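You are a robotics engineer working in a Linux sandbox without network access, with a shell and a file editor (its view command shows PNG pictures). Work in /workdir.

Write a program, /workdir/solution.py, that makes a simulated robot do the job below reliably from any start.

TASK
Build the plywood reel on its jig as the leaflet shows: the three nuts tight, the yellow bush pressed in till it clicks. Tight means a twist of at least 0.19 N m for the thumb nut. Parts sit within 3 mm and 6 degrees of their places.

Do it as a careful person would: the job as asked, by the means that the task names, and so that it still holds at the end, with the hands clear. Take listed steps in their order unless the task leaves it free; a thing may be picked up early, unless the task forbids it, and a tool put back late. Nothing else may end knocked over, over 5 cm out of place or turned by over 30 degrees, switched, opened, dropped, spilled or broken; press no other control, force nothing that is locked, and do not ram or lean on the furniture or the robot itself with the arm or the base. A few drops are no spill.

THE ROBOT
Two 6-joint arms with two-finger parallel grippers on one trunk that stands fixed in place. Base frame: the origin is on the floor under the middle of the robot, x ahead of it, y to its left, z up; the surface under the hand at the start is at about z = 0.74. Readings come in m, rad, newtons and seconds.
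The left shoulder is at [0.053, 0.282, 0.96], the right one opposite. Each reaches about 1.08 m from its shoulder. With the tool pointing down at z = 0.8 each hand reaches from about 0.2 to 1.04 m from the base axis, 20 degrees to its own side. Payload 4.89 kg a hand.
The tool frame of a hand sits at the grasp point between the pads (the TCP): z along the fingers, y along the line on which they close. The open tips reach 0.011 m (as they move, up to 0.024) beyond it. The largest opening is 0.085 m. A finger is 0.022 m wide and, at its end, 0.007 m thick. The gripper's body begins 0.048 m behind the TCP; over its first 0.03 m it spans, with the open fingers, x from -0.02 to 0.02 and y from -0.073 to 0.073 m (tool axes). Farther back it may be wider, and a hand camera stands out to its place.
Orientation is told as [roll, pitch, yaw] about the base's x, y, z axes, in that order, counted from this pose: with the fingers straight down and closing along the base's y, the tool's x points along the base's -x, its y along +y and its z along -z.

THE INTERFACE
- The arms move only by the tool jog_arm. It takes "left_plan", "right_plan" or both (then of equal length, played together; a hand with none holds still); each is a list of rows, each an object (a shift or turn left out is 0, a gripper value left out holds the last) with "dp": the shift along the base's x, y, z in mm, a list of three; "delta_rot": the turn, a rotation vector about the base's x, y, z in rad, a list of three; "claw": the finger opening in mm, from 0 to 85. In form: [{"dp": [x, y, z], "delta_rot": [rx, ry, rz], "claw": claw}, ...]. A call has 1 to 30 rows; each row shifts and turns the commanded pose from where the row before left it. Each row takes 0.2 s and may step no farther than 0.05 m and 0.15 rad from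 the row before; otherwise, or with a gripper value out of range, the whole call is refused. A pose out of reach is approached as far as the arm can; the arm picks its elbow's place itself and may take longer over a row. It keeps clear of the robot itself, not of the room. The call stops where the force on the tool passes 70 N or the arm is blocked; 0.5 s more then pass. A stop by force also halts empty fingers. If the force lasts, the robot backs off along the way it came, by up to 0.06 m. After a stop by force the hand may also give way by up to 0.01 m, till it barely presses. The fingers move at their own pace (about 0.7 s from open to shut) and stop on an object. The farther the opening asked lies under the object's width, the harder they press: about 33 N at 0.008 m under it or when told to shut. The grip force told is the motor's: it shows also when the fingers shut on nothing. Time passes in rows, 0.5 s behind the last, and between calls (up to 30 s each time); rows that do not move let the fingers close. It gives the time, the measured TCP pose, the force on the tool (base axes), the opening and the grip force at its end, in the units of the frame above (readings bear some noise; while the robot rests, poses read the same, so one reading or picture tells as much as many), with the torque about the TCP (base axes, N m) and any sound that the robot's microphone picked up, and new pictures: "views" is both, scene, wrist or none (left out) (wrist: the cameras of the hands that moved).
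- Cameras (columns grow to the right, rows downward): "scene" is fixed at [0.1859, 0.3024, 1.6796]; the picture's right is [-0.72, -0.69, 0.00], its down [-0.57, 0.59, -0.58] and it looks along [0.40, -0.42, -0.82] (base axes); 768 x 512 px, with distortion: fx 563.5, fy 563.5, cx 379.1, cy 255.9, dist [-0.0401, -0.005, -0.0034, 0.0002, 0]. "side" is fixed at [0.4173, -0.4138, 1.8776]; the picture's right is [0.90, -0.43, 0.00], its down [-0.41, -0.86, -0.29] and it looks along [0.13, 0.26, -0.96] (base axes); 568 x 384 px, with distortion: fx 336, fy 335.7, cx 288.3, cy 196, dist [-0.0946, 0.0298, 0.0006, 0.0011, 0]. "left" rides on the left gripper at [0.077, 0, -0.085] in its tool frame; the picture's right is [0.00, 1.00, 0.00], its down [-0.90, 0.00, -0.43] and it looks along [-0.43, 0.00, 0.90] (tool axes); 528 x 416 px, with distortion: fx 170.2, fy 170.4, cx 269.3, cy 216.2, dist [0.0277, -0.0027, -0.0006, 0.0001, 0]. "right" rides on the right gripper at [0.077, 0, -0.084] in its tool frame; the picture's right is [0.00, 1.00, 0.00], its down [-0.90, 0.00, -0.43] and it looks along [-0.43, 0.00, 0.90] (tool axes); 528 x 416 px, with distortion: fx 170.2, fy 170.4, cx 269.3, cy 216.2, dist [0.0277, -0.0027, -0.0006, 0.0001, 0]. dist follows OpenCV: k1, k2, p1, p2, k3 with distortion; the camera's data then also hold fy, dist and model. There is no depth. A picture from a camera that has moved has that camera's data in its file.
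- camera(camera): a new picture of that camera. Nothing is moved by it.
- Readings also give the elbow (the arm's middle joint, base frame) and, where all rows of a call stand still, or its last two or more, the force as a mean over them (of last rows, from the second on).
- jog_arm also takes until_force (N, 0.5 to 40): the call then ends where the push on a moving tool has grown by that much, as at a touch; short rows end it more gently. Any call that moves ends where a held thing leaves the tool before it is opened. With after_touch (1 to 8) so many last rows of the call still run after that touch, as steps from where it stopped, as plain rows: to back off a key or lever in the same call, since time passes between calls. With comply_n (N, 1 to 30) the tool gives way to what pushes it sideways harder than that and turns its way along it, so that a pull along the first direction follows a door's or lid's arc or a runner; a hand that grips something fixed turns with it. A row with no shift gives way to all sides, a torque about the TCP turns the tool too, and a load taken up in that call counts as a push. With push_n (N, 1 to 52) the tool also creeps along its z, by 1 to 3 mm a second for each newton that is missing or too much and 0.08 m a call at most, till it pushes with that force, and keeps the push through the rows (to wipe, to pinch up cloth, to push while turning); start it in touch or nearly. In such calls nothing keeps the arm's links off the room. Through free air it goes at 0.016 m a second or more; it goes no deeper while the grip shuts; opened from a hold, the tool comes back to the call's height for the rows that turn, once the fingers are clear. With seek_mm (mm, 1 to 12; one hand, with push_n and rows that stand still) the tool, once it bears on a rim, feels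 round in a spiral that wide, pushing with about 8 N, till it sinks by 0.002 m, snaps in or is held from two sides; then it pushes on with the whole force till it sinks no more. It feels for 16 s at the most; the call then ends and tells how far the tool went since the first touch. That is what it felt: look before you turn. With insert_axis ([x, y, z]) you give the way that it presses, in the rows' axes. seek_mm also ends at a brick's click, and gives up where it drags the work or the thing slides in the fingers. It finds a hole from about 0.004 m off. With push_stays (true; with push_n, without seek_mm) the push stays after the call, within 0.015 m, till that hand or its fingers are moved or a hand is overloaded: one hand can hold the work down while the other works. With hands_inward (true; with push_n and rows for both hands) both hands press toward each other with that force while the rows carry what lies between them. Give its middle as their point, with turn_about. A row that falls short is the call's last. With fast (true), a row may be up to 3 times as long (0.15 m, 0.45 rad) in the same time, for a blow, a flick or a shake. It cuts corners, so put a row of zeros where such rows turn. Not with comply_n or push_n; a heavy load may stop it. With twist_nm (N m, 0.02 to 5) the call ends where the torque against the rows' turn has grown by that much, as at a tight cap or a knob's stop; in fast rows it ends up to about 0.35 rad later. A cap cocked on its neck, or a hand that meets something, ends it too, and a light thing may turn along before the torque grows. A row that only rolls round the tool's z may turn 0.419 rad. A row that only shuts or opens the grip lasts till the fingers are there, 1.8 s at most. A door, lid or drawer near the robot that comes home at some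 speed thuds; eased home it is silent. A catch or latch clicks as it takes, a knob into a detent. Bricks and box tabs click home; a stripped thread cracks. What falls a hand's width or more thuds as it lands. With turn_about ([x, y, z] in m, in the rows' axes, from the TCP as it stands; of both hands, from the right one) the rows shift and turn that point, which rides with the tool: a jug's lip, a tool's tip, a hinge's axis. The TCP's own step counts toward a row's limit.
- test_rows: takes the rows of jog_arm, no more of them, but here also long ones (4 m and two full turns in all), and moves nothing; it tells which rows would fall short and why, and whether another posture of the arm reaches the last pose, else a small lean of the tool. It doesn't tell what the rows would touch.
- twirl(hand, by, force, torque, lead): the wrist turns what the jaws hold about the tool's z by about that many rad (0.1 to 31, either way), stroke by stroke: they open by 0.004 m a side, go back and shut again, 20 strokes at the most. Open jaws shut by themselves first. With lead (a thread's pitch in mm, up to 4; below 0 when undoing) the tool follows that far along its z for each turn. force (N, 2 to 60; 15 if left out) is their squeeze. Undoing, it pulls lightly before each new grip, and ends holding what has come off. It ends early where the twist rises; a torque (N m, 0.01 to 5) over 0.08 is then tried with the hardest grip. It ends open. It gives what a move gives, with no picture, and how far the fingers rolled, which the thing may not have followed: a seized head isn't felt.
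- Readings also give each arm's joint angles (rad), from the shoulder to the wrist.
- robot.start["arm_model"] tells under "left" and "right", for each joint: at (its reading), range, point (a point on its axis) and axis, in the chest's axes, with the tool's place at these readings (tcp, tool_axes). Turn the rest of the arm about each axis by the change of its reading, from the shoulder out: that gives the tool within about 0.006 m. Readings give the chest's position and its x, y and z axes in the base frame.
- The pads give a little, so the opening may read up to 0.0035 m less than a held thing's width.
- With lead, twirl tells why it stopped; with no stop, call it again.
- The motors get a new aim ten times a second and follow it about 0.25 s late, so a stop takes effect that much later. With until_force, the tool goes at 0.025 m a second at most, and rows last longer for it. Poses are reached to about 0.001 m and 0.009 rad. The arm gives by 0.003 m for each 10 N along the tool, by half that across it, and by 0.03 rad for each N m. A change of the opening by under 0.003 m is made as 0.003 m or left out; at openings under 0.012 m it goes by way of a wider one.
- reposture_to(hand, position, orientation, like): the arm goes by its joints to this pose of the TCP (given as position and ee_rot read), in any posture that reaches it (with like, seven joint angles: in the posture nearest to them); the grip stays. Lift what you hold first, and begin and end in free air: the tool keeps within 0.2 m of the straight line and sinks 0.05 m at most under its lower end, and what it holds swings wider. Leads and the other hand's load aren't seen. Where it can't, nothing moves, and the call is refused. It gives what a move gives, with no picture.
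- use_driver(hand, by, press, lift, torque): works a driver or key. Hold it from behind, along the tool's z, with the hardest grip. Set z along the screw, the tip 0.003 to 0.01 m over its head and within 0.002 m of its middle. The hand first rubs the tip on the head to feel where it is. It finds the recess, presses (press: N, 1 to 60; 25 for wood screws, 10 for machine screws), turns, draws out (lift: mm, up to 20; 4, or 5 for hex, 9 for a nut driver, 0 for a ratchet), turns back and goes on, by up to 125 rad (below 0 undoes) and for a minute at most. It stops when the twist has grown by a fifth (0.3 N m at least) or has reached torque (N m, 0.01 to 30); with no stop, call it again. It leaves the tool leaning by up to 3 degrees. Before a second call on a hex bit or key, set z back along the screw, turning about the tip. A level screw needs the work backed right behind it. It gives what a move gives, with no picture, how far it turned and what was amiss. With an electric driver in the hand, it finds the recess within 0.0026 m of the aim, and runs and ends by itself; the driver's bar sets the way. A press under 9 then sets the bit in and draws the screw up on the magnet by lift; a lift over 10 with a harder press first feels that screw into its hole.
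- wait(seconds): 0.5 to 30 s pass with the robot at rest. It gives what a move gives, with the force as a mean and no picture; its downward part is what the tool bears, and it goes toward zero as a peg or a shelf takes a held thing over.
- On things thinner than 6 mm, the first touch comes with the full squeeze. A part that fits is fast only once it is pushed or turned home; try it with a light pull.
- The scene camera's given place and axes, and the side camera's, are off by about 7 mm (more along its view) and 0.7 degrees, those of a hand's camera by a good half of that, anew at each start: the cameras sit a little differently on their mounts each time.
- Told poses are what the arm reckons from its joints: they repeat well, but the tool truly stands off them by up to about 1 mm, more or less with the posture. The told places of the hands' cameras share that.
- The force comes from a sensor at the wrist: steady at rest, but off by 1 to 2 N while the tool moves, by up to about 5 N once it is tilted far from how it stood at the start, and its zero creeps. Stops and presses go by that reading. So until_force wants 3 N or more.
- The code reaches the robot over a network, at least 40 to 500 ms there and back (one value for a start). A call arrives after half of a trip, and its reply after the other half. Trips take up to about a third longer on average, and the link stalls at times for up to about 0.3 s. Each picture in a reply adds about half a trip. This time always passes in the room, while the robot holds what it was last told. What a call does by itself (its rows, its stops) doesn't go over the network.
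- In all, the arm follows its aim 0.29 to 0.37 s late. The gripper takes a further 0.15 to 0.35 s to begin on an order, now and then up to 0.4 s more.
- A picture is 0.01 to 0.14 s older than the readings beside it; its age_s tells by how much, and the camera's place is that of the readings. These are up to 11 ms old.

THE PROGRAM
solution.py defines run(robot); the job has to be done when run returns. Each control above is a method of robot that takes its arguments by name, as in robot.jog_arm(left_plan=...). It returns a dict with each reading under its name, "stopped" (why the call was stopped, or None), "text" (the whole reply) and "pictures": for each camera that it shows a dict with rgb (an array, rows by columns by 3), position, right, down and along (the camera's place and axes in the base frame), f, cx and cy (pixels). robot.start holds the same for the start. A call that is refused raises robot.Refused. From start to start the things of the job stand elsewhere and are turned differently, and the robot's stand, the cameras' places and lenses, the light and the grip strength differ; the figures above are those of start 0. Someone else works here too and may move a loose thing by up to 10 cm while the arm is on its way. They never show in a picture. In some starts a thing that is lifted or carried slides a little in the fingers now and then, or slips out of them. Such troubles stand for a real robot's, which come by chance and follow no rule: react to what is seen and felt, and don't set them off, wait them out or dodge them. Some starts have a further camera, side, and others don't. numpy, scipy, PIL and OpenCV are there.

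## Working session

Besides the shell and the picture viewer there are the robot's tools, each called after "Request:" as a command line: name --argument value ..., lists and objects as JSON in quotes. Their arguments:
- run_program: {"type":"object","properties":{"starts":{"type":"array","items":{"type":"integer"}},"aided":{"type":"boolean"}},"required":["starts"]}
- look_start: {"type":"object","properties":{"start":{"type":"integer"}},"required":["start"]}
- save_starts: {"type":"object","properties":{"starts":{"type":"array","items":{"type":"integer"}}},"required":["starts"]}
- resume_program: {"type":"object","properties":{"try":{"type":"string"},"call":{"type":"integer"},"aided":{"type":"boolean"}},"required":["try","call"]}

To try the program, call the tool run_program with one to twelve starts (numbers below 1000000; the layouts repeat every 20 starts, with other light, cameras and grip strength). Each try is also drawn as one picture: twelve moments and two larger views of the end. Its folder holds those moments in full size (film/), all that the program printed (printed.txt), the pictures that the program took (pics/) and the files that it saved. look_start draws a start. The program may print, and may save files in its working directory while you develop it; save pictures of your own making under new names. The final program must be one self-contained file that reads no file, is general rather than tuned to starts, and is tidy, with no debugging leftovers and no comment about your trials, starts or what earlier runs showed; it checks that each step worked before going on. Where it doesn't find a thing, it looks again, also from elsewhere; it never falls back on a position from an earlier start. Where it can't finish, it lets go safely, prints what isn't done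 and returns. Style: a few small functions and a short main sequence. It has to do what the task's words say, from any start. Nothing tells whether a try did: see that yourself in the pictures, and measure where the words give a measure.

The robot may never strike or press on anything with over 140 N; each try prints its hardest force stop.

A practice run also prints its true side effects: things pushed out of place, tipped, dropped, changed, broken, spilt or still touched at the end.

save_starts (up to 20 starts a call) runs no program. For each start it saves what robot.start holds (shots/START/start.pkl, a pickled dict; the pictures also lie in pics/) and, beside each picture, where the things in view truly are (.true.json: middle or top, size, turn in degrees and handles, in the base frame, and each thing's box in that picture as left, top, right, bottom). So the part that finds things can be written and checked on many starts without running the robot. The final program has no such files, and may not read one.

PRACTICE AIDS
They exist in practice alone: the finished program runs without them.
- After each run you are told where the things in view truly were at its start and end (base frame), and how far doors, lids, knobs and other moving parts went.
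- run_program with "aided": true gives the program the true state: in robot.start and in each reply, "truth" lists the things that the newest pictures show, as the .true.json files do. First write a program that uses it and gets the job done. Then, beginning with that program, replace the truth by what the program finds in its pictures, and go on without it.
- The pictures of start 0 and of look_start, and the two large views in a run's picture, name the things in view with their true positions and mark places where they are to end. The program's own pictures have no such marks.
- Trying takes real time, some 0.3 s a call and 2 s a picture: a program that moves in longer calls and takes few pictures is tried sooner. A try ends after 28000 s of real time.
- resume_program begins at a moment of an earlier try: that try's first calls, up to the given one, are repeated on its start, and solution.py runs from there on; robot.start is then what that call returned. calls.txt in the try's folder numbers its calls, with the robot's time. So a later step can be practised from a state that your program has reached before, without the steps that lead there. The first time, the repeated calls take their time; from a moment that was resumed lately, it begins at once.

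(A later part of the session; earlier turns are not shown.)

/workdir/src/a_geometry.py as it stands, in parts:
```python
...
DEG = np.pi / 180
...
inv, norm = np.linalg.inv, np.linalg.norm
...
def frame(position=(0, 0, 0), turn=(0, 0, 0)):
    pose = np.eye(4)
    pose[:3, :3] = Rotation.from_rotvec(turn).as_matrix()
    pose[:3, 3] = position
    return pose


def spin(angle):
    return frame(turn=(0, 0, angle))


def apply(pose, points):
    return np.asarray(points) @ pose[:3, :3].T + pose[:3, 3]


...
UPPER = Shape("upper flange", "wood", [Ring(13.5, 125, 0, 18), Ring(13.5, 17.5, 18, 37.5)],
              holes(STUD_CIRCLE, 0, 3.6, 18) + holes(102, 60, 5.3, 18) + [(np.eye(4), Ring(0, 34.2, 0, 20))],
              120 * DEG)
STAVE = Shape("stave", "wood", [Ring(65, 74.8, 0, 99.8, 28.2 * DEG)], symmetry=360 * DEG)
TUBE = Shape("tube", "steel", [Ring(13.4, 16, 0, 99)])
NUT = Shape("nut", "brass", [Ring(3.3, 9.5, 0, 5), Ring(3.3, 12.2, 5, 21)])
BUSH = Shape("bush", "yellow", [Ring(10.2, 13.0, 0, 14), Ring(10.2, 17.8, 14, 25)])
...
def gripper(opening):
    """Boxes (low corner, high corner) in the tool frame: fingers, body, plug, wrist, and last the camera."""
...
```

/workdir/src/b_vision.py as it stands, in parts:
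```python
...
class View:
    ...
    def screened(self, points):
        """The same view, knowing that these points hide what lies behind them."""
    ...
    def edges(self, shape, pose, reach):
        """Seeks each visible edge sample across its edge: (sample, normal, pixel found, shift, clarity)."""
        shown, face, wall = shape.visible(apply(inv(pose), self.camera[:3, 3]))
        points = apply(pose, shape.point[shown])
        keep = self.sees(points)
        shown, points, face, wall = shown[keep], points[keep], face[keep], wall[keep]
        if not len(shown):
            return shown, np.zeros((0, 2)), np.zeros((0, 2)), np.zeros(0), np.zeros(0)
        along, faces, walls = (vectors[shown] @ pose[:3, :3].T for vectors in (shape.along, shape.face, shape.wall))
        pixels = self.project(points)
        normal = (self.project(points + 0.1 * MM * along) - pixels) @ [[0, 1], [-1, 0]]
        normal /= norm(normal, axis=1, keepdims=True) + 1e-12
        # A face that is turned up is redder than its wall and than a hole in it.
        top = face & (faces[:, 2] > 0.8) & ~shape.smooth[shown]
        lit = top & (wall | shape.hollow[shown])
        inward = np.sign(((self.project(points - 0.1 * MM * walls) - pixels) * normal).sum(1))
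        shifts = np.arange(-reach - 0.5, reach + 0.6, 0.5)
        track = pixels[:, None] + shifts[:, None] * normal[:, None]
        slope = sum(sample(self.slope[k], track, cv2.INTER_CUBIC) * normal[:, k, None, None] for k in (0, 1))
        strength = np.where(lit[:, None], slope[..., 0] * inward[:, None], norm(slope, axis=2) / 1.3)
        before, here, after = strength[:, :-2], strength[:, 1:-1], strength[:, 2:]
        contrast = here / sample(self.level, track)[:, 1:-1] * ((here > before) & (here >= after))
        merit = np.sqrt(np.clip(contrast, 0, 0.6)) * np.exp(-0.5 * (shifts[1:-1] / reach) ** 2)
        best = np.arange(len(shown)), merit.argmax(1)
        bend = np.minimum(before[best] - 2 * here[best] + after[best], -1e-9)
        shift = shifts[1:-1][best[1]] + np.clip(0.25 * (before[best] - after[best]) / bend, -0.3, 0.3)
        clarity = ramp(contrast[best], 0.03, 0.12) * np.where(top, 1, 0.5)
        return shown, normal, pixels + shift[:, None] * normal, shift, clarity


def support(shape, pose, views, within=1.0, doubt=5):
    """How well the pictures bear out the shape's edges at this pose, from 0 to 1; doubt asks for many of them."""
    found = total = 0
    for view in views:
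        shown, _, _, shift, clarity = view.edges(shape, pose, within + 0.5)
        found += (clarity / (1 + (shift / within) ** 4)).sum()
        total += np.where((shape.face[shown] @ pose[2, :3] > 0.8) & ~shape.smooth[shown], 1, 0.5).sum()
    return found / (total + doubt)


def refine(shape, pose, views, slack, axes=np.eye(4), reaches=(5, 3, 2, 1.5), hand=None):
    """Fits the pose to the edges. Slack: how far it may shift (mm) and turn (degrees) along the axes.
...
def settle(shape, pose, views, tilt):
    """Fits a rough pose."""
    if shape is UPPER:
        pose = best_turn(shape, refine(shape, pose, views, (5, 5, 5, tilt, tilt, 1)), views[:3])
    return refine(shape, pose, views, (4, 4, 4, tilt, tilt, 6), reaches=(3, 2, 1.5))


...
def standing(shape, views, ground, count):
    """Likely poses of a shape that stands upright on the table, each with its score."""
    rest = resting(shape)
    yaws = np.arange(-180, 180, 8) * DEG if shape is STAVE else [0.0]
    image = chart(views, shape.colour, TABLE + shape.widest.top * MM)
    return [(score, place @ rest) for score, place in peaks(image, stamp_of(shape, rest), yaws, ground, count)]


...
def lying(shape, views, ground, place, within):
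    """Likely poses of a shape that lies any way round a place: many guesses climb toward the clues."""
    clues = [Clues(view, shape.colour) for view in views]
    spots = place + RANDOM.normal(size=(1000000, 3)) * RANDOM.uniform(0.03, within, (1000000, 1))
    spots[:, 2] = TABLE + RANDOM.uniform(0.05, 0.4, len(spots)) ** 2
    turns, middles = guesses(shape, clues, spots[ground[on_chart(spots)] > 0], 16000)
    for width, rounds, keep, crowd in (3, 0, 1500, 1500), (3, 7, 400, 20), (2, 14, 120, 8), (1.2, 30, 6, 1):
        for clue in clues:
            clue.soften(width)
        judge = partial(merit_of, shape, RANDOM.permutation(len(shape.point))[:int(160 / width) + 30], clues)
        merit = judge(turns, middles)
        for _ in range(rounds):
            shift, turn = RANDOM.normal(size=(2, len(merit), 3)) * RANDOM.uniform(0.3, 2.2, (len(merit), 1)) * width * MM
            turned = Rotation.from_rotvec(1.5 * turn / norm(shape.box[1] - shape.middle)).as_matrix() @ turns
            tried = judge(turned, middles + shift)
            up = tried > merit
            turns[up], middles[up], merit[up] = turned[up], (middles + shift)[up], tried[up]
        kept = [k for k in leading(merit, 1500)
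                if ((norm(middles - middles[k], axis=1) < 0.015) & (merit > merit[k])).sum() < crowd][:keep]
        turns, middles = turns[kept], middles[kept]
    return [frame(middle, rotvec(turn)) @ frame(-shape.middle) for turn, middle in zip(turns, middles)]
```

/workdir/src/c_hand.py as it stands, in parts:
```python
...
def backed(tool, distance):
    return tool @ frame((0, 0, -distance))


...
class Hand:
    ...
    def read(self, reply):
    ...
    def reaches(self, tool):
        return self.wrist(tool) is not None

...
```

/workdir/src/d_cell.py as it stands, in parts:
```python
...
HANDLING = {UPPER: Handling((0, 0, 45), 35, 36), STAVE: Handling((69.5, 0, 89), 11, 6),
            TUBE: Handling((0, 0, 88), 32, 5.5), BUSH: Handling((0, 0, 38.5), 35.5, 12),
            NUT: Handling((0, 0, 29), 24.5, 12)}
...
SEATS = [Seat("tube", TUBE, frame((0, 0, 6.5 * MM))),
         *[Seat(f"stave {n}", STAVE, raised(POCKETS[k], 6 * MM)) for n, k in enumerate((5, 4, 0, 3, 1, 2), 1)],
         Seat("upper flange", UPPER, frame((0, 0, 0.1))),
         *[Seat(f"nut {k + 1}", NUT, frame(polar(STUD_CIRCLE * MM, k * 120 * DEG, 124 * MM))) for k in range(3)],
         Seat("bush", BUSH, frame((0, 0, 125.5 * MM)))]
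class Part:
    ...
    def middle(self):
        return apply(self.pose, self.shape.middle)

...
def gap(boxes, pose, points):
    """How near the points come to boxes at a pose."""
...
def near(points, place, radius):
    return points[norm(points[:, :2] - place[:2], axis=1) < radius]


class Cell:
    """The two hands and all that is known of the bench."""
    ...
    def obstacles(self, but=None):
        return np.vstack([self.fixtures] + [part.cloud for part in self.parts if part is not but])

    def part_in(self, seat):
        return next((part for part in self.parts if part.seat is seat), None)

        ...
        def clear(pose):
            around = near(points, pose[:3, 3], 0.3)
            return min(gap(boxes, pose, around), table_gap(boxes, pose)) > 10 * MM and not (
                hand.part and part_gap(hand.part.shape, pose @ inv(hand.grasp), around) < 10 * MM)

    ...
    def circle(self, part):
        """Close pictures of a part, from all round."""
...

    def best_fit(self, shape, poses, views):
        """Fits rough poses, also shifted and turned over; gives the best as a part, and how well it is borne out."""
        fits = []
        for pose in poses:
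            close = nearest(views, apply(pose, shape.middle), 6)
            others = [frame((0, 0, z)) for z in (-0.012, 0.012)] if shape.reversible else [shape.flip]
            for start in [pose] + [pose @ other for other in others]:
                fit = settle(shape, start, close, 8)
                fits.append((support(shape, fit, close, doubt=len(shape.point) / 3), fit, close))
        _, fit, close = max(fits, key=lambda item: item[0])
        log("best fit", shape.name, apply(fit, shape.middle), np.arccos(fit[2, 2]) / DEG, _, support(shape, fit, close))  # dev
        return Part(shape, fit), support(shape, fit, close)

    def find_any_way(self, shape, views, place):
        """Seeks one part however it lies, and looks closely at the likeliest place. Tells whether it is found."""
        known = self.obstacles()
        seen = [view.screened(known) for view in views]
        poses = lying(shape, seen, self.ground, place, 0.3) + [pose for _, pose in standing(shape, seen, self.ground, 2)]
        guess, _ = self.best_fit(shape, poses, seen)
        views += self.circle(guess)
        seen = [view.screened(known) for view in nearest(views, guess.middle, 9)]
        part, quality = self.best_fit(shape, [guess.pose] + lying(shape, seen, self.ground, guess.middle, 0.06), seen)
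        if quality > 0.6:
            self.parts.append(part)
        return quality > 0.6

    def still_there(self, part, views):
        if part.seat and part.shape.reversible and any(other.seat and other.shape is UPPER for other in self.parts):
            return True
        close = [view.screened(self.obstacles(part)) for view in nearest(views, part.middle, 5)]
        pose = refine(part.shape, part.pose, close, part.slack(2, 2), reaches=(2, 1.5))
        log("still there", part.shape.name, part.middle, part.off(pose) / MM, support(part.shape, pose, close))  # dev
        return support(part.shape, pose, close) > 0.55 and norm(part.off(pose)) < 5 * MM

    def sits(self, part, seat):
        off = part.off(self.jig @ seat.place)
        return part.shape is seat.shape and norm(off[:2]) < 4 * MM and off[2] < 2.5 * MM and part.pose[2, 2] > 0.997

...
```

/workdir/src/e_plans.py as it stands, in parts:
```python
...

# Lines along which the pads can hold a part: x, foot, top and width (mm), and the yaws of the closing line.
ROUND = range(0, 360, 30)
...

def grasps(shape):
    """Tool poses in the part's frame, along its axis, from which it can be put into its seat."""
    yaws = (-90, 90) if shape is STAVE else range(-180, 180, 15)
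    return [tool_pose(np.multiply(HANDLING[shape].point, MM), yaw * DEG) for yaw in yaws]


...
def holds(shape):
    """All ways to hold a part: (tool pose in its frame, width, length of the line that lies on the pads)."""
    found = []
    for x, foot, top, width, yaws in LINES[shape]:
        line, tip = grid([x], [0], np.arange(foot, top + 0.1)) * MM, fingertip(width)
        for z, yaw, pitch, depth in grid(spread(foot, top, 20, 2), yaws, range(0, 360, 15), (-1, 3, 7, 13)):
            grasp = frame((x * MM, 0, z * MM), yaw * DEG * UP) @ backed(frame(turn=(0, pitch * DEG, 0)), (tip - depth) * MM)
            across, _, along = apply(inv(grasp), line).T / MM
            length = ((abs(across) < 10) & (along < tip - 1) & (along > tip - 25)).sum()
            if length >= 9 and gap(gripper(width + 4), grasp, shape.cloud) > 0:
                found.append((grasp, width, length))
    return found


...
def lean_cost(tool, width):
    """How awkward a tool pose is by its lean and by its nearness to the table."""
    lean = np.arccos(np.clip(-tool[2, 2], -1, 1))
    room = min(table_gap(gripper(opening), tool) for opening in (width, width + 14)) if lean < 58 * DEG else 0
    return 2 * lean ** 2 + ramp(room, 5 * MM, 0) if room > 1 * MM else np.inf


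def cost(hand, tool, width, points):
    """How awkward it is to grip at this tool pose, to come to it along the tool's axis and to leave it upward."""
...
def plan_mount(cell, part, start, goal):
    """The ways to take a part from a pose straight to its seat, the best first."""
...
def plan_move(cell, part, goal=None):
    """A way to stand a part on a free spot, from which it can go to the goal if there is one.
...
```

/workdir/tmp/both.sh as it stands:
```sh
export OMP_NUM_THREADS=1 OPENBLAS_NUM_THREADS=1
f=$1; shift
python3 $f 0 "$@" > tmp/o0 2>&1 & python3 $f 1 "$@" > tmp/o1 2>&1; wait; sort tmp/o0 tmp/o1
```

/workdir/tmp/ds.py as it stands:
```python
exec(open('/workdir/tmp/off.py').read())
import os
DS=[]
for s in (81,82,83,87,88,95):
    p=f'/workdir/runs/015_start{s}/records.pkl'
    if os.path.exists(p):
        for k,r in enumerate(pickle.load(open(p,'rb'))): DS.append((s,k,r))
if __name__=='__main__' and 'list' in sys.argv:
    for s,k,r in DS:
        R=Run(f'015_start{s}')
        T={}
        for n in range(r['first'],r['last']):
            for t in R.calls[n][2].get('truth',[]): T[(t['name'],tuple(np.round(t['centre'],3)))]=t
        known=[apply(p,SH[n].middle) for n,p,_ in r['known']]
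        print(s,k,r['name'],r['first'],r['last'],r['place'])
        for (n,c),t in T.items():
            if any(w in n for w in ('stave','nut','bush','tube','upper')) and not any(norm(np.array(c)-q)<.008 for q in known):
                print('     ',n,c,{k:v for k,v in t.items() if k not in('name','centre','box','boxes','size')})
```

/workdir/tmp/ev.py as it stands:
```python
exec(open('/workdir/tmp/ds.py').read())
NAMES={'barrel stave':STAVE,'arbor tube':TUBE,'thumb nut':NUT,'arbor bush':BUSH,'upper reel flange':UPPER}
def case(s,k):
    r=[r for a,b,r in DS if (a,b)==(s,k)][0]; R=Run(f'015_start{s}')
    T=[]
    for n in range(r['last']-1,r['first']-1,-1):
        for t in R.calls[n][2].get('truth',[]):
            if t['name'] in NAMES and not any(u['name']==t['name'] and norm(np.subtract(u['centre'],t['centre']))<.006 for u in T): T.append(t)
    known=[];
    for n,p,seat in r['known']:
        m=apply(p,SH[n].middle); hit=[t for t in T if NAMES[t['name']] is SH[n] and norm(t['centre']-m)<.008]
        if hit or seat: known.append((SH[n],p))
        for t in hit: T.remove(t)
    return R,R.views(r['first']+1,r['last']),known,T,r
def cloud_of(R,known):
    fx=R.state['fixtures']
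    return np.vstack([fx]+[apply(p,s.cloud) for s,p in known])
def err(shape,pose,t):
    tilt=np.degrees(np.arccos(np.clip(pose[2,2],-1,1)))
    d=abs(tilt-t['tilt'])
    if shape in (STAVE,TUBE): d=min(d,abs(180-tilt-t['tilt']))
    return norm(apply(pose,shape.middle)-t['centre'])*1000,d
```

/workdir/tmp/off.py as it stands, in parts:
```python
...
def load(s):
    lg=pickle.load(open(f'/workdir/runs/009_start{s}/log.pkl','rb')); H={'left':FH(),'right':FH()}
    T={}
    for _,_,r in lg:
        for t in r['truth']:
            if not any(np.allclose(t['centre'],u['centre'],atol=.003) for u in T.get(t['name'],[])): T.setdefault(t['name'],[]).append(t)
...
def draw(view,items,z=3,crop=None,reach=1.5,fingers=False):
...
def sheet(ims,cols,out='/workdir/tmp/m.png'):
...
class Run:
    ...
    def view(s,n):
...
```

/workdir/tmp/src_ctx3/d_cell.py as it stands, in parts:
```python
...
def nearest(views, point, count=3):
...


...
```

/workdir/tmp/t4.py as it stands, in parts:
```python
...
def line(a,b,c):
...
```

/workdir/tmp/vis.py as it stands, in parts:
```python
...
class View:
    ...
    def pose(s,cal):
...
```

```bash
cd /workdir && cat >> tmp/ev.py <<'EOF'
class FakeRobot:
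    start=pickle.load(open('/workdir/shots/0/start.pkl','rb'))
def mkcell(R,known,seats=None):
    c=Cell(FakeRobot); c.jig,c.ground,c.fixtures=R.state['jig'],R.state['ground'],R.state['fixtures']
    for h in c.hands: h.jig=c.jig
    for s,p in known:
        q=Part(s,p); q.seat=next((x for x in SEATS if c.sits(q,x)),None); c.parts.append(q)
    return c
EOF
cat > tmp/e4.py <<'EOF'
exec(open('/workdir/tmp/ev.py').read())
part=int(sys.argv[1]); L=[]
def log(*a): L.append(a)
for i,(s,k,r) in enumerate(DS):
    if i%2!=part or (s,k) in ((87,7),(87,8),(87,9)): continue
    R,views,known,T,r=case(s,k)
    c=mkcell(R,[(SH[n],p) for n,p,_ in r['known']]); L.clear(); t0=time.time()
    old=list(c.parts); keep=[c.still_there(p,views[5:]) for p in old]
    truth=[any(np.allclose(p.pose,q) for _,q in known) for p in old]
    print(s,k,' '.join('%s%s%s%.2f/%.0f'%('' if t else '!!',a[1][:2],'*' if any(p.seat and np.allclose(p.middle,a[2]) for p in old) else '',a[4],norm(a[3])) for a in L for t in [[t for p,t in zip(old,truth) if np.allclose(p.middle,a[2])][0]]),'%.0fs'%(time.time()-t0),flush=True)
EOF
timeout 570 sh tmp/both.sh tmp/e4.py
```

```text
81 0 tu*0.58/1 st0.90/0 st0.85/0 st0.89/0 st0.82/0 st0.92/1 up0.86/0 nu0.84/1 nu0.87/1 nu0.84/1 bu0.89/0 1s
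81 1 tu*0.58/1 st0.87/0 st0.86/0 st0.88/0 st0.91/1 up0.86/0 nu0.85/0 nu0.87/1 nu0.84/1 bu0.89/0 1s
82 0 tu*0.71/1 st0.92/0 !!st0.38/1 st0.90/0 st0.90/1 st0.86/0 up0.92/0 nu0.88/2 nu0.88/1 nu0.91/2 bu0.83/0 1s
82 1 tu*0.81/1 st*0.79/2 st*0.82/1 st*0.83/1 up0.91/0 nu0.89/2 nu0.87/0 nu0.91/2 bu0.83/1 1s
82 2 up*0.83/1 nu0.89/1 nu0.92/2 bu0.82/1 0s
82 3 up*0.81/1 nu0.87/1 bu0.82/1 0s
82 4 up*0.82/1 bu0.83/1 0s
82 5 up*0.82/1 0s
83 0 st0.87/0 st0.85/1 st0.85/0 st0.86/1 st0.84/0 st0.86/1 up0.89/0 nu0.88/0 nu0.89/0 nu0.88/2 bu0.88/0 1s
83 1 st0.87/0 st0.86/1 st0.87/1 st0.86/1 st0.85/1 up0.89/0 nu0.88/0 nu0.88/0 nu0.88/2 bu0.87/1 1s
83 2 st0.88/0 st*0.83/1 st*0.82/0 st*0.72/0 up0.89/0 nu0.87/0 nu0.89/0 nu0.87/2 bu0.86/1 1s
83 3 st*0.79/1 st*0.83/1 st*0.24/1 st*0.64/1 nu0.87/0 nu0.05/1 nu0.88/2 bu0.86/1 0s
83 4 st*0.29/2 st*0.82/1 st*0.26/1 st*0.64/1 nu0.86/0 nu0.05/1 nu0.88/2 0s
87 0 st0.90/1 st0.92/0 st0.89/0 st0.87/0 st0.88/0 st0.86/0 up0.89/0 nu0.87/0 nu0.92/0 nu0.89/1 bu0.88/1 1s
87 1 st0.89/1 st0.92/0 st0.90/0 st0.87/0 st0.85/0 up0.88/0 nu0.88/1 nu0.88/1 nu0.89/1 bu0.88/1 1s
87 2 st0.91/0 st0.89/0 st0.87/0 st0.88/0 up0.89/0 nu0.88/0 nu0.88/1 nu0.88/1 bu0.87/1 1s
87 3 st0.91/0 st0.90/0 st0.87/0 up0.89/0 nu0.87/1 nu0.88/1 nu0.90/1 bu0.87/0 0s
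87 4 st0.87/0 st0.87/0 up0.88/0 nu0.88/1 nu0.88/1 nu0.89/1 bu0.87/1 1s
87 5 st0.85/0 up0.88/0 nu0.88/0 nu0.88/1 nu0.88/1 bu0.87/1 0s
87 6 st*0.70/1 nu0.86/1 !!nu0.18/2 nu0.89/1 bu0.87/1 0s
88 0 tu*0.67/1 st0.92/0 st0.88/0 st0.88/0 st0.80/1 st0.84/1 up0.93/0 nu0.88/5 nu0.90/1 nu0.87/1 bu0.85/1 1s
88 1 tu*0.66/2 st0.92/0 st0.88/0 st0.88/0 st0.83/1 up0.92/0 nu0.90/5 nu0.90/1 nu0.90/1 bu0.85/1 1s
95 0 st0.91/1 st0.89/1 st0.89/1 st0.90/1 st0.86/0 st0.90/1 up0.90/0 nu0.91/0 nu0.91/1 nu0.90/1 bu0.89/0 1s
95 1 st0.92/1 !!st0.30/2 st0.87/1 st0.86/0 !!st0.28/1 up0.91/0 nu0.90/0 nu0.91/2 nu0.89/1 bu0.89/0 1s
95 2 st0.86/1 st*0.77/2 up0.91/0 nu0.90/0 nu0.91/1 nu0.88/0 bu0.89/0 1s
95 3 st*0.79/2 up0.90/0 nu0.89/1 nu0.90/1 nu0.89/1 bu0.89/0 1s
```

```bash
cd /workdir && sed -i 's/return support(part.shape, pose, close) > 0.55 and norm(part.off(pose)) < 5 \* MM/return support(part.shape, pose, close) > 0.5 and norm(part.off(pose)) < 6 * MM/' src/d_cell.py && cat > tmp/e5.py <<'EOF'
exec(open('/workdir/tmp/ev.py').read())
part=int(sys.argv[1]); L=[]
def log(*a): L.append(a)
out={}
for s in ((81,82,88),(83,87,95))[part]:
    prev=[]
    for _,k,r in [d for d in DS if d[0]==s and d[:2] not in ((87,7),(87,8),(87,9),(82,3))]:
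        R,views,known,T,r=case(s,k); c=mkcell(R,known); fallen=[]; t0=time.time()
        for t in sorted(T,key=lambda t:list(HANDLING).index(NAMES[t['name']])):
            shape=NAMES[t['name']]; seen=[v.screened(c.obstacles()) for v in nearest(views,np.array(t['centre']),9)]
            old=[p for sh,p in prev if sh is shape and err(shape,p,t)[0]<3]
            for trial in range(2):
                p,q=c.best_fit(shape,old if old and not trial else lying(shape,seen,c.ground,np.array(t['centre']),.04),seen)
                e=err(shape,p.pose,t)
                if e[0]<4 and e[1]<8: break
            else: print(s,k,'MISS',shape.name,t['centre'],t['tilt'],q,e); continue
            c.parts.append(p); fallen.append((shape.name,p.pose))
        prev=[(SH[n],p) for n,p in fallen]; out[s,k]=fallen
        print(s,k,len(fallen),'%.0fs'%(time.time()-t0),flush=True)
pickle.dump(out,open(f'/workdir/tmp/fallen{part}.pkl','wb'))
EOF
timeout 575 sh tmp/both.sh tmp/e5.py | grep -i -E "miss|error"; ls tmp/fallen*
```

```text
81 0 MISS stave [0.657, 0.028, 0.771] 90 0.7978718807561113 (np.float64(19.453752731590637), np.float64(0.020672880306662478))
82 4 MISS nut [1.001, -0.503, 0.753] 90 0.51077505869021 (np.float64(3.885921224213757), np.float64(61.32141938502704))
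82 5 MISS nut [1.001, -0.503, 0.753] 90 0.5558078714390907 (np.float64(4.9544354599223706), np.float64(47.47173189810809))
87 0 MISS tube [0.691, -0.191, 0.778] 90 0.27303444455790965 (np.float64(49.81765712691652), np.float64(69.63883342991738))
87 6 MISS nut [0.666, -0.357, 0.753] 90 0.9428677745966784 (np.float64(112.61215122773105), np.float64(81.44659758163515))
87 6 MISS stave [0.777, -0.218, 0.771] 99 0.5467230886891046 (np.float64(72.86307281996808), np.float64(9.007687734176386))
87 6 MISS tube [0.691, -0.191, 0.778] 90 0.6736807703081731 (np.float64(70.91043278094271), np.float64(52.95664327688427))
95 1 MISS stave [0.809, 0.207, 0.782] 90 0.8652951732004261 (np.float64(44.78591712576245), np.float64(65.75287657690367))
95 2 MISS stave [0.809, 0.207, 0.782] 90 0.8779888945982457 (np.float64(44.99410356279507), np.float64(65.72984319860831))
95 3 MISS stave [0.672, 0.072, 0.761] 76 0.7829867914325822 (np.float64(37.56950565278697), np.float64(0.8032047714418695))
tmp/fallen0.pkl
tmp/fallen1.pkl
```

```bash
cd /workdir && cat > tmp/v3.py <<'EOF'
exec(open('/workdir/tmp/ev.py').read())
F={**pickle.load(open('tmp/fallen0.pkl','rb')),**pickle.load(open('tmp/fallen1.pkl','rb'))}
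ims=[]
for (s,k),src,idx in (((81,0),(81,1),[.657,.028,.771]),((87,0),(87,1),[.691,-.191,.778])):
    R,views,known,T,r=case(s,k); c=mkcell(R,known)
    n,p=min(F[src],key=lambda f:norm(apply(f[1],SH[f[0]].middle)-idx)); shape=SH[n]
    seen=[v.screened(c.obstacles()) for v in nearest(views,np.array(idx),6)]
    print(n,apply(p,shape.middle),[(z,round(support(shape,refine(shape,p@frame((0,0,z/1000)),seen,(1,1,1,1,1,1)),seen),2)) for z in range(-24,25,4)])
    ims+=[draw(v,[(shape,p)],4,300) for v in seen[:5]]
    ims+=[cv2.resize(cv2.cvtColor((np.clip(v.depth,0,.6)/.6*255).astype(np.uint8),cv2.COLOR_GRAY2BGR),(300,300)) for v in seen[:5]]
sheet(ims,5)
EOF
python3 tmp/v3.py
```

```text
stave [0.66 0.03 0.77] [(-24, np.float64(0.41)), (-20, np.float64(0.43)), (-16, np.float64(0.45)), (-12, np.float64(0.48)), (-8, np.float64(0.49)), (-4, np.float64(0.63)), (0, np.float64(0.63)), (4, np.float64(0.63)), (8, np.float64(0.5)), (12, np.float64(0.47)), (16, np.float64(0.44)), (20, np.float64(0.43)), (24, np.float64(0.42))]
tube [ 0.69 -0.19  0.78] [(-24, np.float64(0.35)), (-20, np.float64(0.4)), (-16, np.float64(0.4)), (-12, np.float64(0.47)), (-8, np.float64(0.48)), (-4, np.float64(0.77)), (0, np.float64(0.78)), (4, np.float64(0.79)), (8, np.float64(0.76)), (12, np.float64(0.47)), (16, np.float64(0.42)), (20, np.float64(0.42)), (24, np.float64(0.39))]
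```

View /workdir/tmp/m.png

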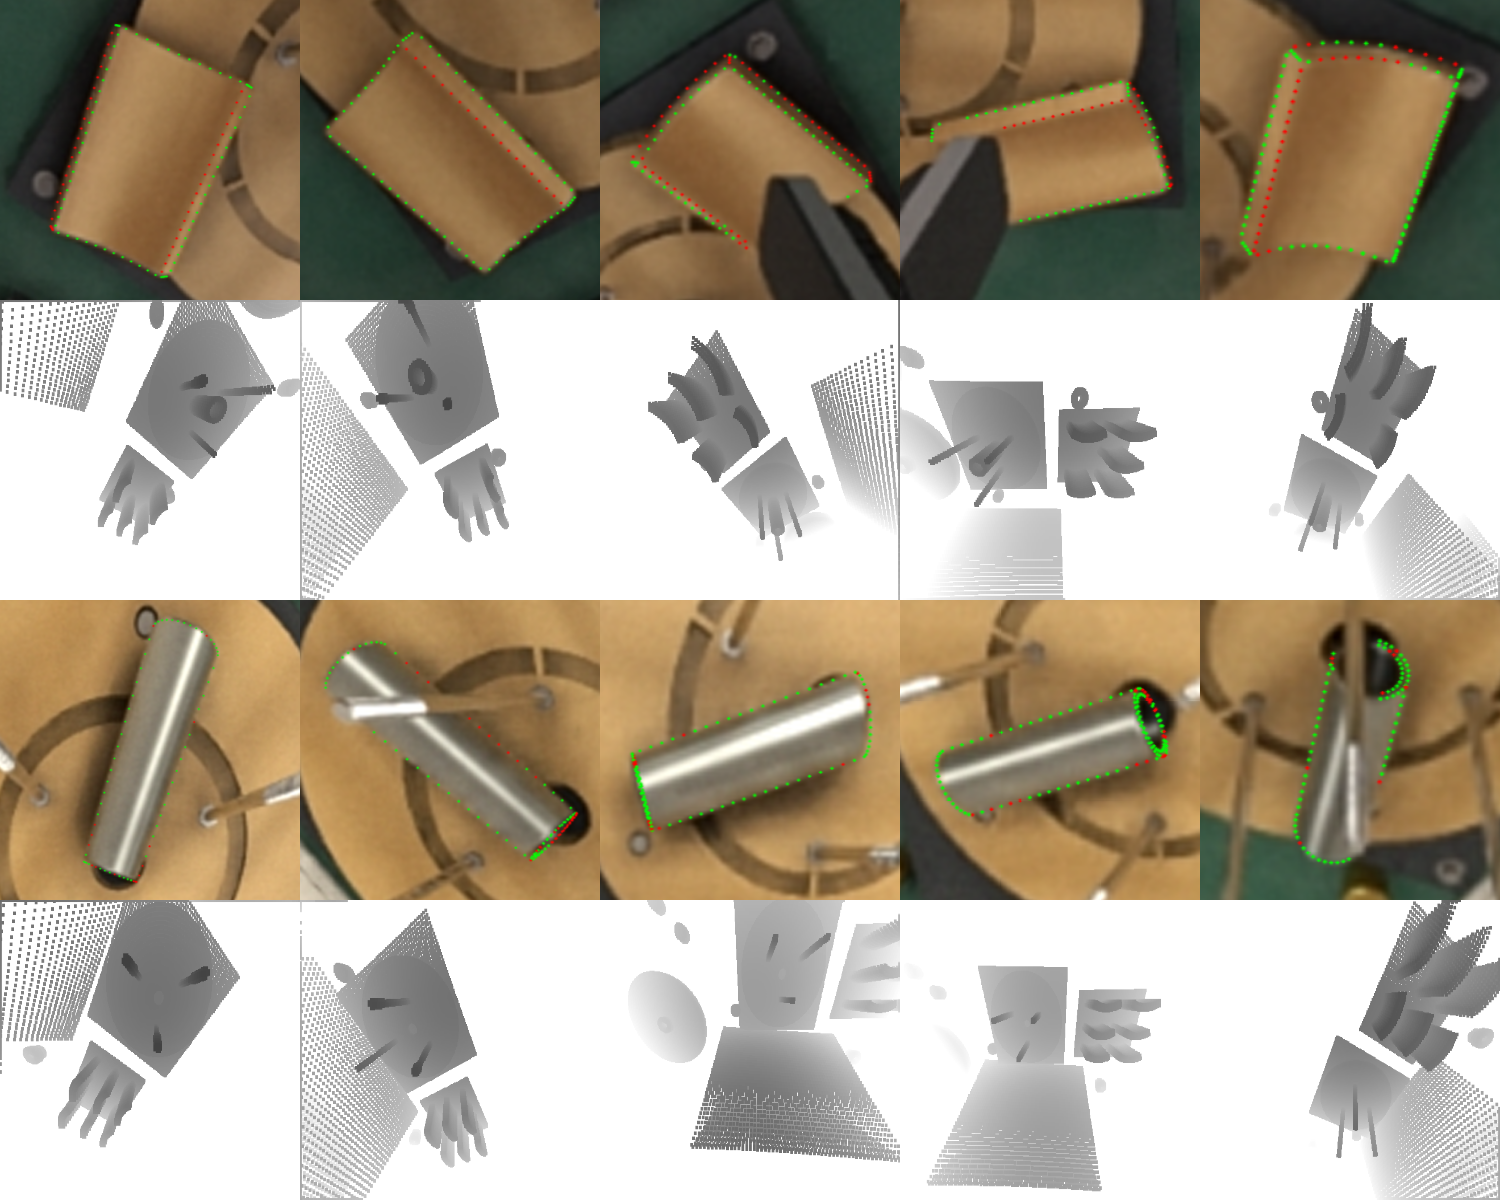

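```bash
cd /workdir && python3 - <<'EOF'
p='src/b_vision.py'; s=open(p).read()
s=s.replace('''        along, faces, walls = (vectors[shown] @ pose[:3, :3].T for vectors in (shape.along, shape.face, shape.wall))
''','''        along, walls = (vectors[shown] @ pose[:3, :3].T for vectors in (shape.along, shape.wall))
''')
s=s.replace('''        # A face that is turned up is redder than its wall and than a hole in it.
        top = face & (faces[:, 2] > 0.8) & ~shape.smooth[shown]
''','''        # An end face that is turned up is redder than its wall and than a hole in it.
        top = face & (shape.face[shown, 2] * pose[2, 2] > 0.8)
''')
s=s.replace("np.where((shape.face[shown] @ pose[2, :3] > 0.8) & ~shape.smooth[shown], 1, 0.5).sum()","np.where(shape.face[shown, 2] * pose[2, 2] > 0.8, 1, 0.5).sum()")
open(p,'w').write(s)
EOF
cat > tmp/v4.py <<'EOF'
exec(open('/workdir/tmp/ev.py').read())
ims=[]
for (s,k),idx,shape in (((81,0),[.657,.028,.771],STAVE),((95,3),[.672,.072,.761],STAVE),((87,0),[.691,-.191,.778],TUBE)):
    R,views,known,T,r=case(s,k); c=mkcell(R,known)
    seen=[v.screened(c.obstacles()) for v in nearest(views,np.array(idx),9)]
    for t in range(2):
        ps=lying(shape,seen,c.ground,np.array(idx),.04)
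        for p in ps:
            close=nearest(seen,apply(p,shape.middle),6); q=settle(shape,p,close,8)
            print(s,k,(apply(p,shape.middle)-idx)*1000,(apply(q,shape.middle)-idx)*1000,q[2,:3],'%.2f %.2f'%(support(shape,q,close),support(shape,q,close,doubt=len(shape.point)/3)))
        print()
EOF
python3 tmp/v4.py
```

```text
81 0 [0.19 2.1  0.76] [-0.07  1.01 -0.7 ] [-0.99  0.14 -0.01] 0.82 0.66
81 0 [-20.95  16.29  -6.07] [-21.99  13.81  -4.99] [-0.98  0.1  -0.18] 0.33 0.27
81 0 [ 12.03   3.95 -20.42] [  7.58   2.62 -21.58] [ 0.67 -0.74 -0.  ] 0.68 0.46
81 0 [ 27.76   5.96 -24.12] [ 21.24   6.36 -29.44] [-0.27 -0.96 -0.01] 0.57 0.40
81 0 [20.35  6.4   7.36] [19.96  6.78  4.66] [ 0.37 -0.93 -0.  ] 0.38 0.29
81 0 [10.37  3.95 21.49] [ 8.41  2.59 21.75] [ 0.7   0.71 -0.01] 0.46 0.36

81 0 [0.16 1.38 1.48] [-0.08  1.01 -0.69] [-0.99  0.14 -0.01] 0.82 0.66
81 0 [ 11.78   3.23 -23.27] [  4.77   2.05 -18.91] [ 0.75 -0.66  0.  ] 0.73 0.48
81 0 [25.09  5.68 -4.08] [21.28  6.01 -2.67] [-0.04 -1.   -0.08] 0.40 0.30
81 0 [11.53  2.5  21.29] [11.    2.93 21.22] [ 0.63  0.78 -0.02] 0.41 0.32
81 0 [-19.67  14.13 -10.61] [-20.63  11.24  -7.37] [ 0.99 -0.09  0.11] 0.42 0.31
81 0 [-29.82  38.5    6.02] [-30.19  37.19   6.25] [ 0.07 -0.98 -0.17] 0.26 0.20

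95 3 [19.84 18.11  2.78] [17.85 16.98 -0.53] [-0.08  0.97  0.22] 0.41 0.31
95 3 [  2.49   1.83 -10.17] [ 0.38 -1.23 -5.78] [ 0.97 -0.13  0.2 ] 0.52 0.38
95 3 [ 19.55   8.29 -22.1 ] [ 16.8    6.47 -29.19] [-0.51 -0.82 -0.28] 0.55 0.40
95 3 [ 18.53 -27.59  15.44] [ 16.21 -24.73  20.93] [-0.93 -0.13 -0.34] 0.60 0.49
95 3 [-20.75  -0.66 -11.79] [-20.8   -2.3   -9.51] [ 0.99  0.12 -0.04] 0.41 0.30
95 3 [10.11 15.2  24.9 ] [ 9.28 15.99 25.93] [0.43 0.89 0.17] 0.34 0.26

95 3 [ 16.8  -25.91  23.37] [ 15.54 -23.79  24.61] [-0.95  0.17  0.26] 0.78 0.63
95 3 [ 0.34 -0.98 -8.36] [ 0.05 -1.3  -2.56] [ 0.98  0.03 -0.19] 0.52 0.38
95 3 [  1.87 -42.05  29.46] [  2.32 -41.79  28.51] [ 0.25  0.95 -0.16] 0.38 0.30
95 3 [-3.97 -9.92 18.56] [-4.78 -9.04 18.78] [-0.96 -0.17 -0.24] 0.47 0.38
95 3 [18.2  20.44  2.13] [16.17 17.42 -3.14] [-0.08  0.99  0.08] 0.47 0.36
95 3 [ 17.54  19.4  -14.4 ] [ 17.41  17.2  -18.58] [-0.18  0.98  0.05] 0.47 0.36

87 0 [-6.14 26.58 35.37] [-6.49 27.11 30.72] [-0.29 -0.2   0.94] 0.31 0.21
87 0 [-2.56  4.89 -1.76] [-1.3   2.42 -1.31] [ 0.98  0.18 -0.07] 0.54 0.30
87 0 [ 3.68 17.89 68.47] [ 5.52 16.71 67.55] [-0.04 -0.34  0.94] 0.24 0.16
87 0 [ 7.05 -0.05 15.33] [ 8.44  0.44 12.57] [ 0.92 -0.28  0.29] 0.47 0.27
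87 0 [ 23.01  25.93 124.06] [ 21.95  26.24 125.15] [-0.31 -0.4  -0.86] 0.23 0.16
87 0 [-31.41   4.66  15.63] [-30.19   4.48  14.87] [-0.6   0.19 -0.78] 0.35 0.20

87 0 [ 1.99 17.05 67.38] [ 1.74 16.75 67.63] [-0.24 -0.22 -0.95] 0.25 0.16
87 0 [46.14 -2.82 81.26] [47.65 -3.88 79.9 ] [-0.04 -0.57 -0.82] 0.21 0.14
87 0 [ 9.73 -7.7  30.67] [ 9.79 -6.53 29.71] [-0.64  0.54  0.54] 0.35 0.20
87 0 [-32.19  35.9   34.82] [-30.61  35.82  36.33] [-0.27 -0.03  0.96] 0.25 0.17
87 0 [11.46  1.99  8.37] [10.82  1.69  9.88] [-0.62  0.72  0.29] 0.43 0.24
87 0 [  2.75  39.26 127.24] [  2.84  39.65 126.02] [ 0.38 -0.49  0.78] 0.24 0.13
```

```bash
cd /workdir && python3 - <<'EOF'
p='src/b_vision.py'; s=open(p).read()
s=s.replace("(3, 0, 1500, 1500), (3, 7, 400, 20), (2, 14, 120, 8), (1.2, 30, 6, 1)","(3, 0, 1500, 1500), (3, 10, 500, 25), (2, 20, 160, 10), (1.2, 40, 6, 1)")
open(p,'w').write(s)
p='src/d_cell.py'; s=open(p).read()
i=s.index("    def best_fit("); j=s.index("    def still_there")
s=s[:i]+'''    def best_fit(self, shape, poses, views):
        """Fits rough poses, also shifted and turned over; gives the best as a part, and how well it is borne out."""
        known, fits = self.obstacles(), []
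        others = [frame((0, 0, z)) for z in (-0.012, 0.012)] if shape.reversible else [shape.flip]
        for pose in poses:
            bare = nearest(views, apply(pose, shape.middle), 6)
            close = [view.screened(known) for view in bare]
            for start in [pose] + [pose @ other for other in others]:
                fit = settle(shape, settle(shape, start, close, 8), close, 8)
                fits.append((support(shape, fit, close + bare, doubt=len(shape.point) / 2), fit, close + bare))
        _, fit, close = max(fits, key=lambda item: item[0])
        log("best fit", shape.name, apply(fit, shape.middle), np.arccos(fit[2, 2]) / DEG, _, support(shape, fit, close))  # dev
        return Part(shape, fit), support(shape, fit, close)

    def find_any_way(self, shape, views, place):
        """Seeks one part however it lies, and looks closely at the likeliest place. Tells whether it is found."""
        known = self.obstacles()
        seen = [view.screened(known) for view in views]
        poses = lying(shape, seen, self.ground, place, 0.3) + [pose for _, pose in standing(shape, seen, self.ground, 2)]
        guess, _ = self.best_fit(shape, poses, views)
        views += self.circle(guess)
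        seen = [view.screened(known) for view in nearest(views, guess.middle, 9)]
        part, quality = self.best_fit(shape, [guess.pose] + lying(shape, seen, self.ground, guess.middle, 0.06), views)
        if quality > 0.57:
            self.parts.append(part)
        return quality > 0.57

'''+s[j:]
open(p,'w').write(s)
EOF
cat > tmp/e6.py <<'EOF'
exec(open('/workdir/tmp/ev.py').read())
part=int(sys.argv[1]); L=[]
def log(*a): L.append(a)
F={**pickle.load(open('tmp/fallen0.pkl','rb')),**pickle.load(open('tmp/fallen1.pkl','rb'))}
done=[]
for i,((s,k),fallen) in enumerate(sorted(F.items())):
    if s not in ((81,82,88,95),(83,87))[part]: continue
    R,views,known,T,r=case(s,k); c=mkcell(R,known); new=[]
    for n,p in fallen:
        q=Part(SH[n],p); c.parts.append(q); new.append(q)
    for q in new:
        if any(a==s and norm(b-q.middle)<.01 for a,b in done): continue
        done.append((s,q.middle)); t0=time.time(); L.clear()
        seat=next(x for x in SEATS if x.shape is q.shape and not c.part_in(x)); goal=c.jig@seat.place
        pl=plan_mount(c,q,q.pose,goal); t1=time.time()
        d=lambda pl:'%s c%.1f w%.0f lean %.0f>%.0f'%(pl.hand.side,pl.cost,pl.width,np.degrees(np.arccos(-(q.pose@pl.grasp)[2,2])),np.degrees(np.arccos(-(pl.goal@pl.grasp)[2,2])))
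        if pl: msg='direct '+d(pl[0])
        else:
            pl=plan_move(c,q,goal); msg=('move '+d(pl)+' to %s up %.1f'%(apply(pl.goal,q.shape.middle),pl.goal[2,2]) if pl else 'NONE')+' picks %d plans %d'%L[-1][-2:]
        print(s,k,q.shape.name,q.middle,q.pose[2,:3],msg,'%.0f+%.0fs'%(t1-t0,time.time()-t1),flush=True)
EOF
timeout 575 sh tmp/both.sh tmp/e6.py
```

```text
81 1 stave [0.56 0.03 0.81] [-0.34 -0.03  0.94] move left c4.9 w11 lean 20>0 to [0.46 0.41 0.79] up 1.0 picks 242 plans 50 0+13s
81 1 stave [0.66 0.03 0.77] [-0.99 -0.13  0.01] move right c4.4 w71 lean 8>0 to [ 0.46 -0.49  0.75] up 0.0 picks 22 plans 0 0+11s
82 0 stave [0.76 0.3  0.79] [-0.37 -0.04  0.93] direct left c5.9 w11 lean 22>0 0+0s
82 0 stave [0.78 0.22 0.76] [-0.89 -0.46  0.01] NONE picks 0 plans 0 0+0s
82 1 stave [0.6  0.18 0.76] [-0.95  0.03  0.3 ] move left c8.3 w71 lean 28>45 to [0.55 0.5  0.79] up 1.0 picks 110 plans 49 0+4s
82 2 nut [ 0.7  -0.01  0.88] [-0.01 -0.05  1.  ] direct left c3.5 w24 lean 3>0 1+0s
82 4 nut [0.6  0.03 0.88] [-0.03 -0.05  1.  ] direct left c3.4 w24 lean 3>0 1+0s
82 5 bush [0.84 0.41 0.75] [ 0.02  0.   -1.  ] NONE picks 0 plans 0 0+0s
83 0 tube [ 0.62 -0.01  0.81] [0.09 0.12 0.99] direct right c2.5 w32 lean 9>0 1+0s
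83 1 stave [0.77 0.03 0.76] [-0.94  0.15  0.32] move left c7.0 w71 lean 28>45 to [0.51 0.5  0.79] up 1.0 picks 62 plans 50 0+8s
83 2 stave [0.45 0.15 0.75] [1.   0.01 0.  ] move left c7.3 w71 lean 45>45 to [0.51 0.46 0.79] up -1.0 picks 48 plans 50 0+7s
83 3 upper flange [ 0.64 -0.16  0.82] [0.   0.52 0.86] direct right c2.0 w35 lean 31>0 1+0s
83 4 bush [0.64 0.03 0.77] [ 0.03 -0.    1.  ] NONE picks 0 plans 0 0+4s
83 4 stave [0.56 0.04 0.81] [-0.3   0.02  0.95] NONE picks 100 plans 50 0+14s
87 1 stave [ 0.78 -0.25  0.77] [-0.95 -0.28  0.14] move right c5.2 w71 lean 18>0 to [ 0.55 -0.35  0.75] up 0.0 picks 12 plans 0 0+10s
87 1 tube [ 0.69 -0.19  0.78] [ 1.   -0.    0.01] move right c7.7 w32 lean 44>45 to [ 0.55 -0.35  0.79] up 1.0 picks 30 plans 34 0+19s
87 2 stave [ 0.67 -0.14  0.8 ] [-0.8  -0.07  0.6 ] move right c5.4 w11 lean 53>0 to [ 0.55 -0.35  0.79] up 1.0 picks 40 plans 23 0+7s
87 3 stave [ 0.78 -0.13  0.77] [-0.99  0.14  0.02] NONE picks 0 plans 0 0+2s
87 4 stave [0.82 0.29 0.75] [-0.99 -0.12  0.01] NONE picks 0 plans 0 0+0s
87 5 stave [0.74 0.05 0.77] [-0.99  0.12  0.01] move left c4.5 w71 lean 7>0 to [0.55 0.37 0.75] up 0.0 picks 54 plans 0 0+11s
87 6 upper flange [ 0.71 -0.27  0.83] [-0.29  0.56  0.78] direct right c2.5 w35 lean 39>0 0+0s
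88 0 stave [ 0.77 -0.03  0.81] [ 0.02 -0.    1.  ] NONE picks 0 plans 0 0+1s
88 1 stave [0.74 0.02 0.77] [-0.99 -0.12  0.  ] NONE picks 0 plans 0 0+2s
95 0 tube [0.78 0.02 0.81] [-0.    0.01  1.  ] direct right c2.2 w32 lean 0>0 0+0s
95 1 stave [0.77 0.19 0.79] [0.41 0.01 0.91] direct right c6.2 w11 lean 24>0 0+0s
95 1 stave [0.86 0.2  0.79] [-0.37 -0.04  0.93] NONE picks 15 plans 14 0+5s
95 2 stave [0.68 0.06 0.76] [0.96 0.08 0.28] move left c4.0 w71 lean 17>0 to [0.64 0.46 0.75] up 0.0 picks 105 plans 0 0+7s
95 3 stave [0.69 0.05 0.79] [-0.95  0.17  0.26] move left c3.1 w71 lean 18>0 to [0.64 0.46 0.75] up 0.0 picks 164 plans 0 0+7s
95 3 stave [0.81 0.21 0.78] [0.83 0.56 0.  ] NONE picks 0 plans 0 0+0s
```

```bash
cd /workdir && python3 - <<'EOF'
p='src/e_plans.py'; s=open(p).read()
i=s.index("# Lines along which"); j=s.index("def grasps")
s=s[:i]+'''# Lines along which the pads can hold a part: radius, angle, foot, top, width, and the yaws of the closing line.
ROUND = range(0, 360, 30)
LINES = {UPPER: [(0, 0, 20, 37.5, 35, ROUND)], TUBE: [(0, 0, 0, 99, 32, ROUND)], NUT: [(0, 0, 5, 21, 24.5, ROUND)],
         BUSH: [(0, 0, 14, 25, 35.5, ROUND), (0, 0, 0, 14, 26, ROUND)],
         STAVE: [(65.9, 0, 0, 99.8, 70.7, (0, 180))] + [(69.5, angle, 0, 99.8, 11, (90, 270)) for angle in (-21, 0, 21)]}


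'''+s[j:]
s=s.replace("for x, foot, top, width, yaws in LINES[shape]:","for x, angle, foot, top, width, yaws in LINES[shape]:")
s=s.replace('''            if length >= 9 and gap(gripper(width + 4), grasp, shape.cloud) > 0:
                found.append((grasp, width, length))''','''            if length >= 9 and gap(gripper(width + 4), spin(angle * DEG) @ grasp, shape.cloud) > 0:
                found.append((spin(angle * DEG) @ grasp, width, length))''')
open(p,'w').write(s)
EOF
cat > tmp/e7.py <<'EOF'
exec(open('/workdir/tmp/ev.py').read())
from collections import Counter
def log(*a): pass
F={**pickle.load(open('tmp/fallen0.pkl','rb')),**pickle.load(open('tmp/fallen1.pkl','rb'))}
def why(c,q,hand,tool,width):
    lean=np.arccos(np.clip(-tool[2,2],-1,1))
    if lean>58*DEG: return None
    if lean_cost(tool,width)==np.inf: return 'table'
    if not hand.reaches(tool) or not hand.reaches(backed(tool,.012)): return 'reach'
    fx=c.fixtures; nl=len(fx)-len(near(fx,c.jig[:3,3],.195)); 
    j=norm(fx[:,:2]-c.jig[:2,3],axis=1)<.196
    groups={'leaf':fx[(fx[:,2]>.765)&~(norm(fx[:,:2]-c.jig[:2,3],axis=1)<.07)],'stud':fx[(fx[:,2]>.765)&(norm(fx[:,:2]-c.jig[:2,3],axis=1)<.07)],'low':fx[fx[:,2]<=.765]}
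    for p in c.parts:
        if p is not q: groups[p.shape.name+('*' if p.seat else '')]=np.vstack([groups.get(p.shape.name+('*' if p.seat else ''),np.zeros((0,3))),p.cloud])
    for g in ['low']+[g for g in groups if g!='low']:
        if cost(hand,tool,width,groups[g])==np.inf: return g
    return 'OK'
for (s,k),idx in (((82,0),(.78,.22)),((82,5),(.84,.41)),((87,3),(.78,-.13)),((87,4),(.82,.29)),((88,0),(.77,-.03)),((88,1),(.74,.02)),((95,3),(.81,.21)),((87,5),(.74,.05))):
    R,views,known,T,r=case(s,k); c=mkcell(R,known)
    for n,p in F[s,k]: c.parts.append(Part(SH[n],p))
    q=min(c.parts,key=lambda p:norm(p.middle[:2]-idx))
    if not q.shape.symmetry: q.pose=q.pose@spin(np.arctan2(q.pose[2,1],q.pose[2,0]))
    print(s,k,q.shape.name,q.middle*1000,q.pose[2,:3],'jig',c.jig[:2,3],'leaflet x',c.fixtures[0],len(holds(q.shape)))
    for h in c.hands:
        C=Counter((w,why(c,q,h,q.pose@g,w)) for g,w,l in holds(q.shape)); print('    ',h.side,{k:v for k,v in C.items() if k[1]})
EOF
python3 tmp/e7.py
```

```text
82 0 stave [775.15 221.29 756.45] [-0.89 -0.46  0.01] jig [0.67 0.05] leaflet x [ 0.84 -0.06  0.74] 1576
     left {(70.7, 'table'): 214, (11, 'reach'): 73, (11, 'leaf'): 4, (11, 'low'): 87, (11, 'stave'): 21, (11, 'OK'): 3}
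     right {(70.7, 'table'): 214, (11, 'reach'): 188}
82 5 bush [840.23 408.06 750.81] [ 0.02  0.   -1.  ] jig [0.67 0.05] leaflet x [ 0.84 -0.06  0.74] 1620
     left {(35.5, 'table'): 420, (26, 'OK'): 82, (26, 'stave'): 8, (26, 'reach'): 9, (26, 'leaf'): 1}
     right {(35.5, 'table'): 420, (26, 'reach'): 100}
87 3 stave [ 783.13 -130.38  770.93] [-0.99  0.14  0.02] jig [ 0.67 -0.15] leaflet x [ 0.81 -0.36  0.74] 1576
     left {(70.7, 'reach'): 86, (70.7, 'leaf'): 13, (70.7, 'low'): 111, (70.7, 'stud'): 4}
     right {(70.7, 'reach'): 133, (70.7, 'low'): 71, (70.7, 'stud'): 1, (70.7, 'leaf'): 9}
87 4 stave [816.77 286.32 748.72] [-0.99 -0.12  0.01] jig [ 0.67 -0.15] leaflet x [ 0.81 -0.36  0.74] 1576
     left {(70.7, 'table'): 214}
     right {(70.7, 'table'): 214}
88 0 stave [769.05 -30.41 811.34] [ 0.02 -0.    1.  ] jig [ 0.72 -0.05] leaflet x [ 0.94 -0.23  0.74] 1576
     left {(70.7, 'low'): 3, (70.7, 'reach'): 104, (70.7, 'stud'): 12, (70.7, 'tube*'): 19, (11, 'stud'): 163, (11, 'low'): 20, (11, 'tube*'): 33, (11, 'reach'): 4, (11, 'OK'): 130}
     right {(70.7, 'low'): 9, (70.7, 'stud'): 40, (70.7, 'reach'): 32, (70.7, 'tube*'): 57, (11, 'stud'): 106, (11, 'low'): 5, (11, 'reach'): 158, (11, 'tube*'): 17, (11, 'OK'): 64}
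88 1 stave [744.24  19.66 770.34] [-0.99 -0.12  0.  ] jig [ 0.72 -0.05] leaflet x [ 0.94 -0.23  0.74] 1576
     left {(70.7, 'low'): 129, (70.7, 'reach'): 85}
     right {(70.7, 'low'): 204, (70.7, 'reach'): 10}
95 3 stave [808.93 206.94 782.16] [0.83 0.56 0.  ] jig [ 0.78 -0.05] leaflet x [ 0.94 -0.17  0.74] 1576
     left {(70.7, 'reach'): 146, (70.7, 'low'): 80}
     right {(70.7, 'reach'): 226}
87 5 stave [744.42  51.27 766.56] [-0.99  0.12  0.01] jig [ 0.67 -0.15] leaflet x [ 0.81 -0.36  0.74] 1576
     left {(70.7, 'low'): 171, (70.7, 'OK'): 27, (70.7, 'stud'): 10, (70.7, 'stave'): 6}
     right {(70.7, 'reach'): 26, (70.7, 'low'): 145, (70.7, 'OK'): 27, (70.7, 'stud'): 10, (70.7, 'stave'): 6}
```

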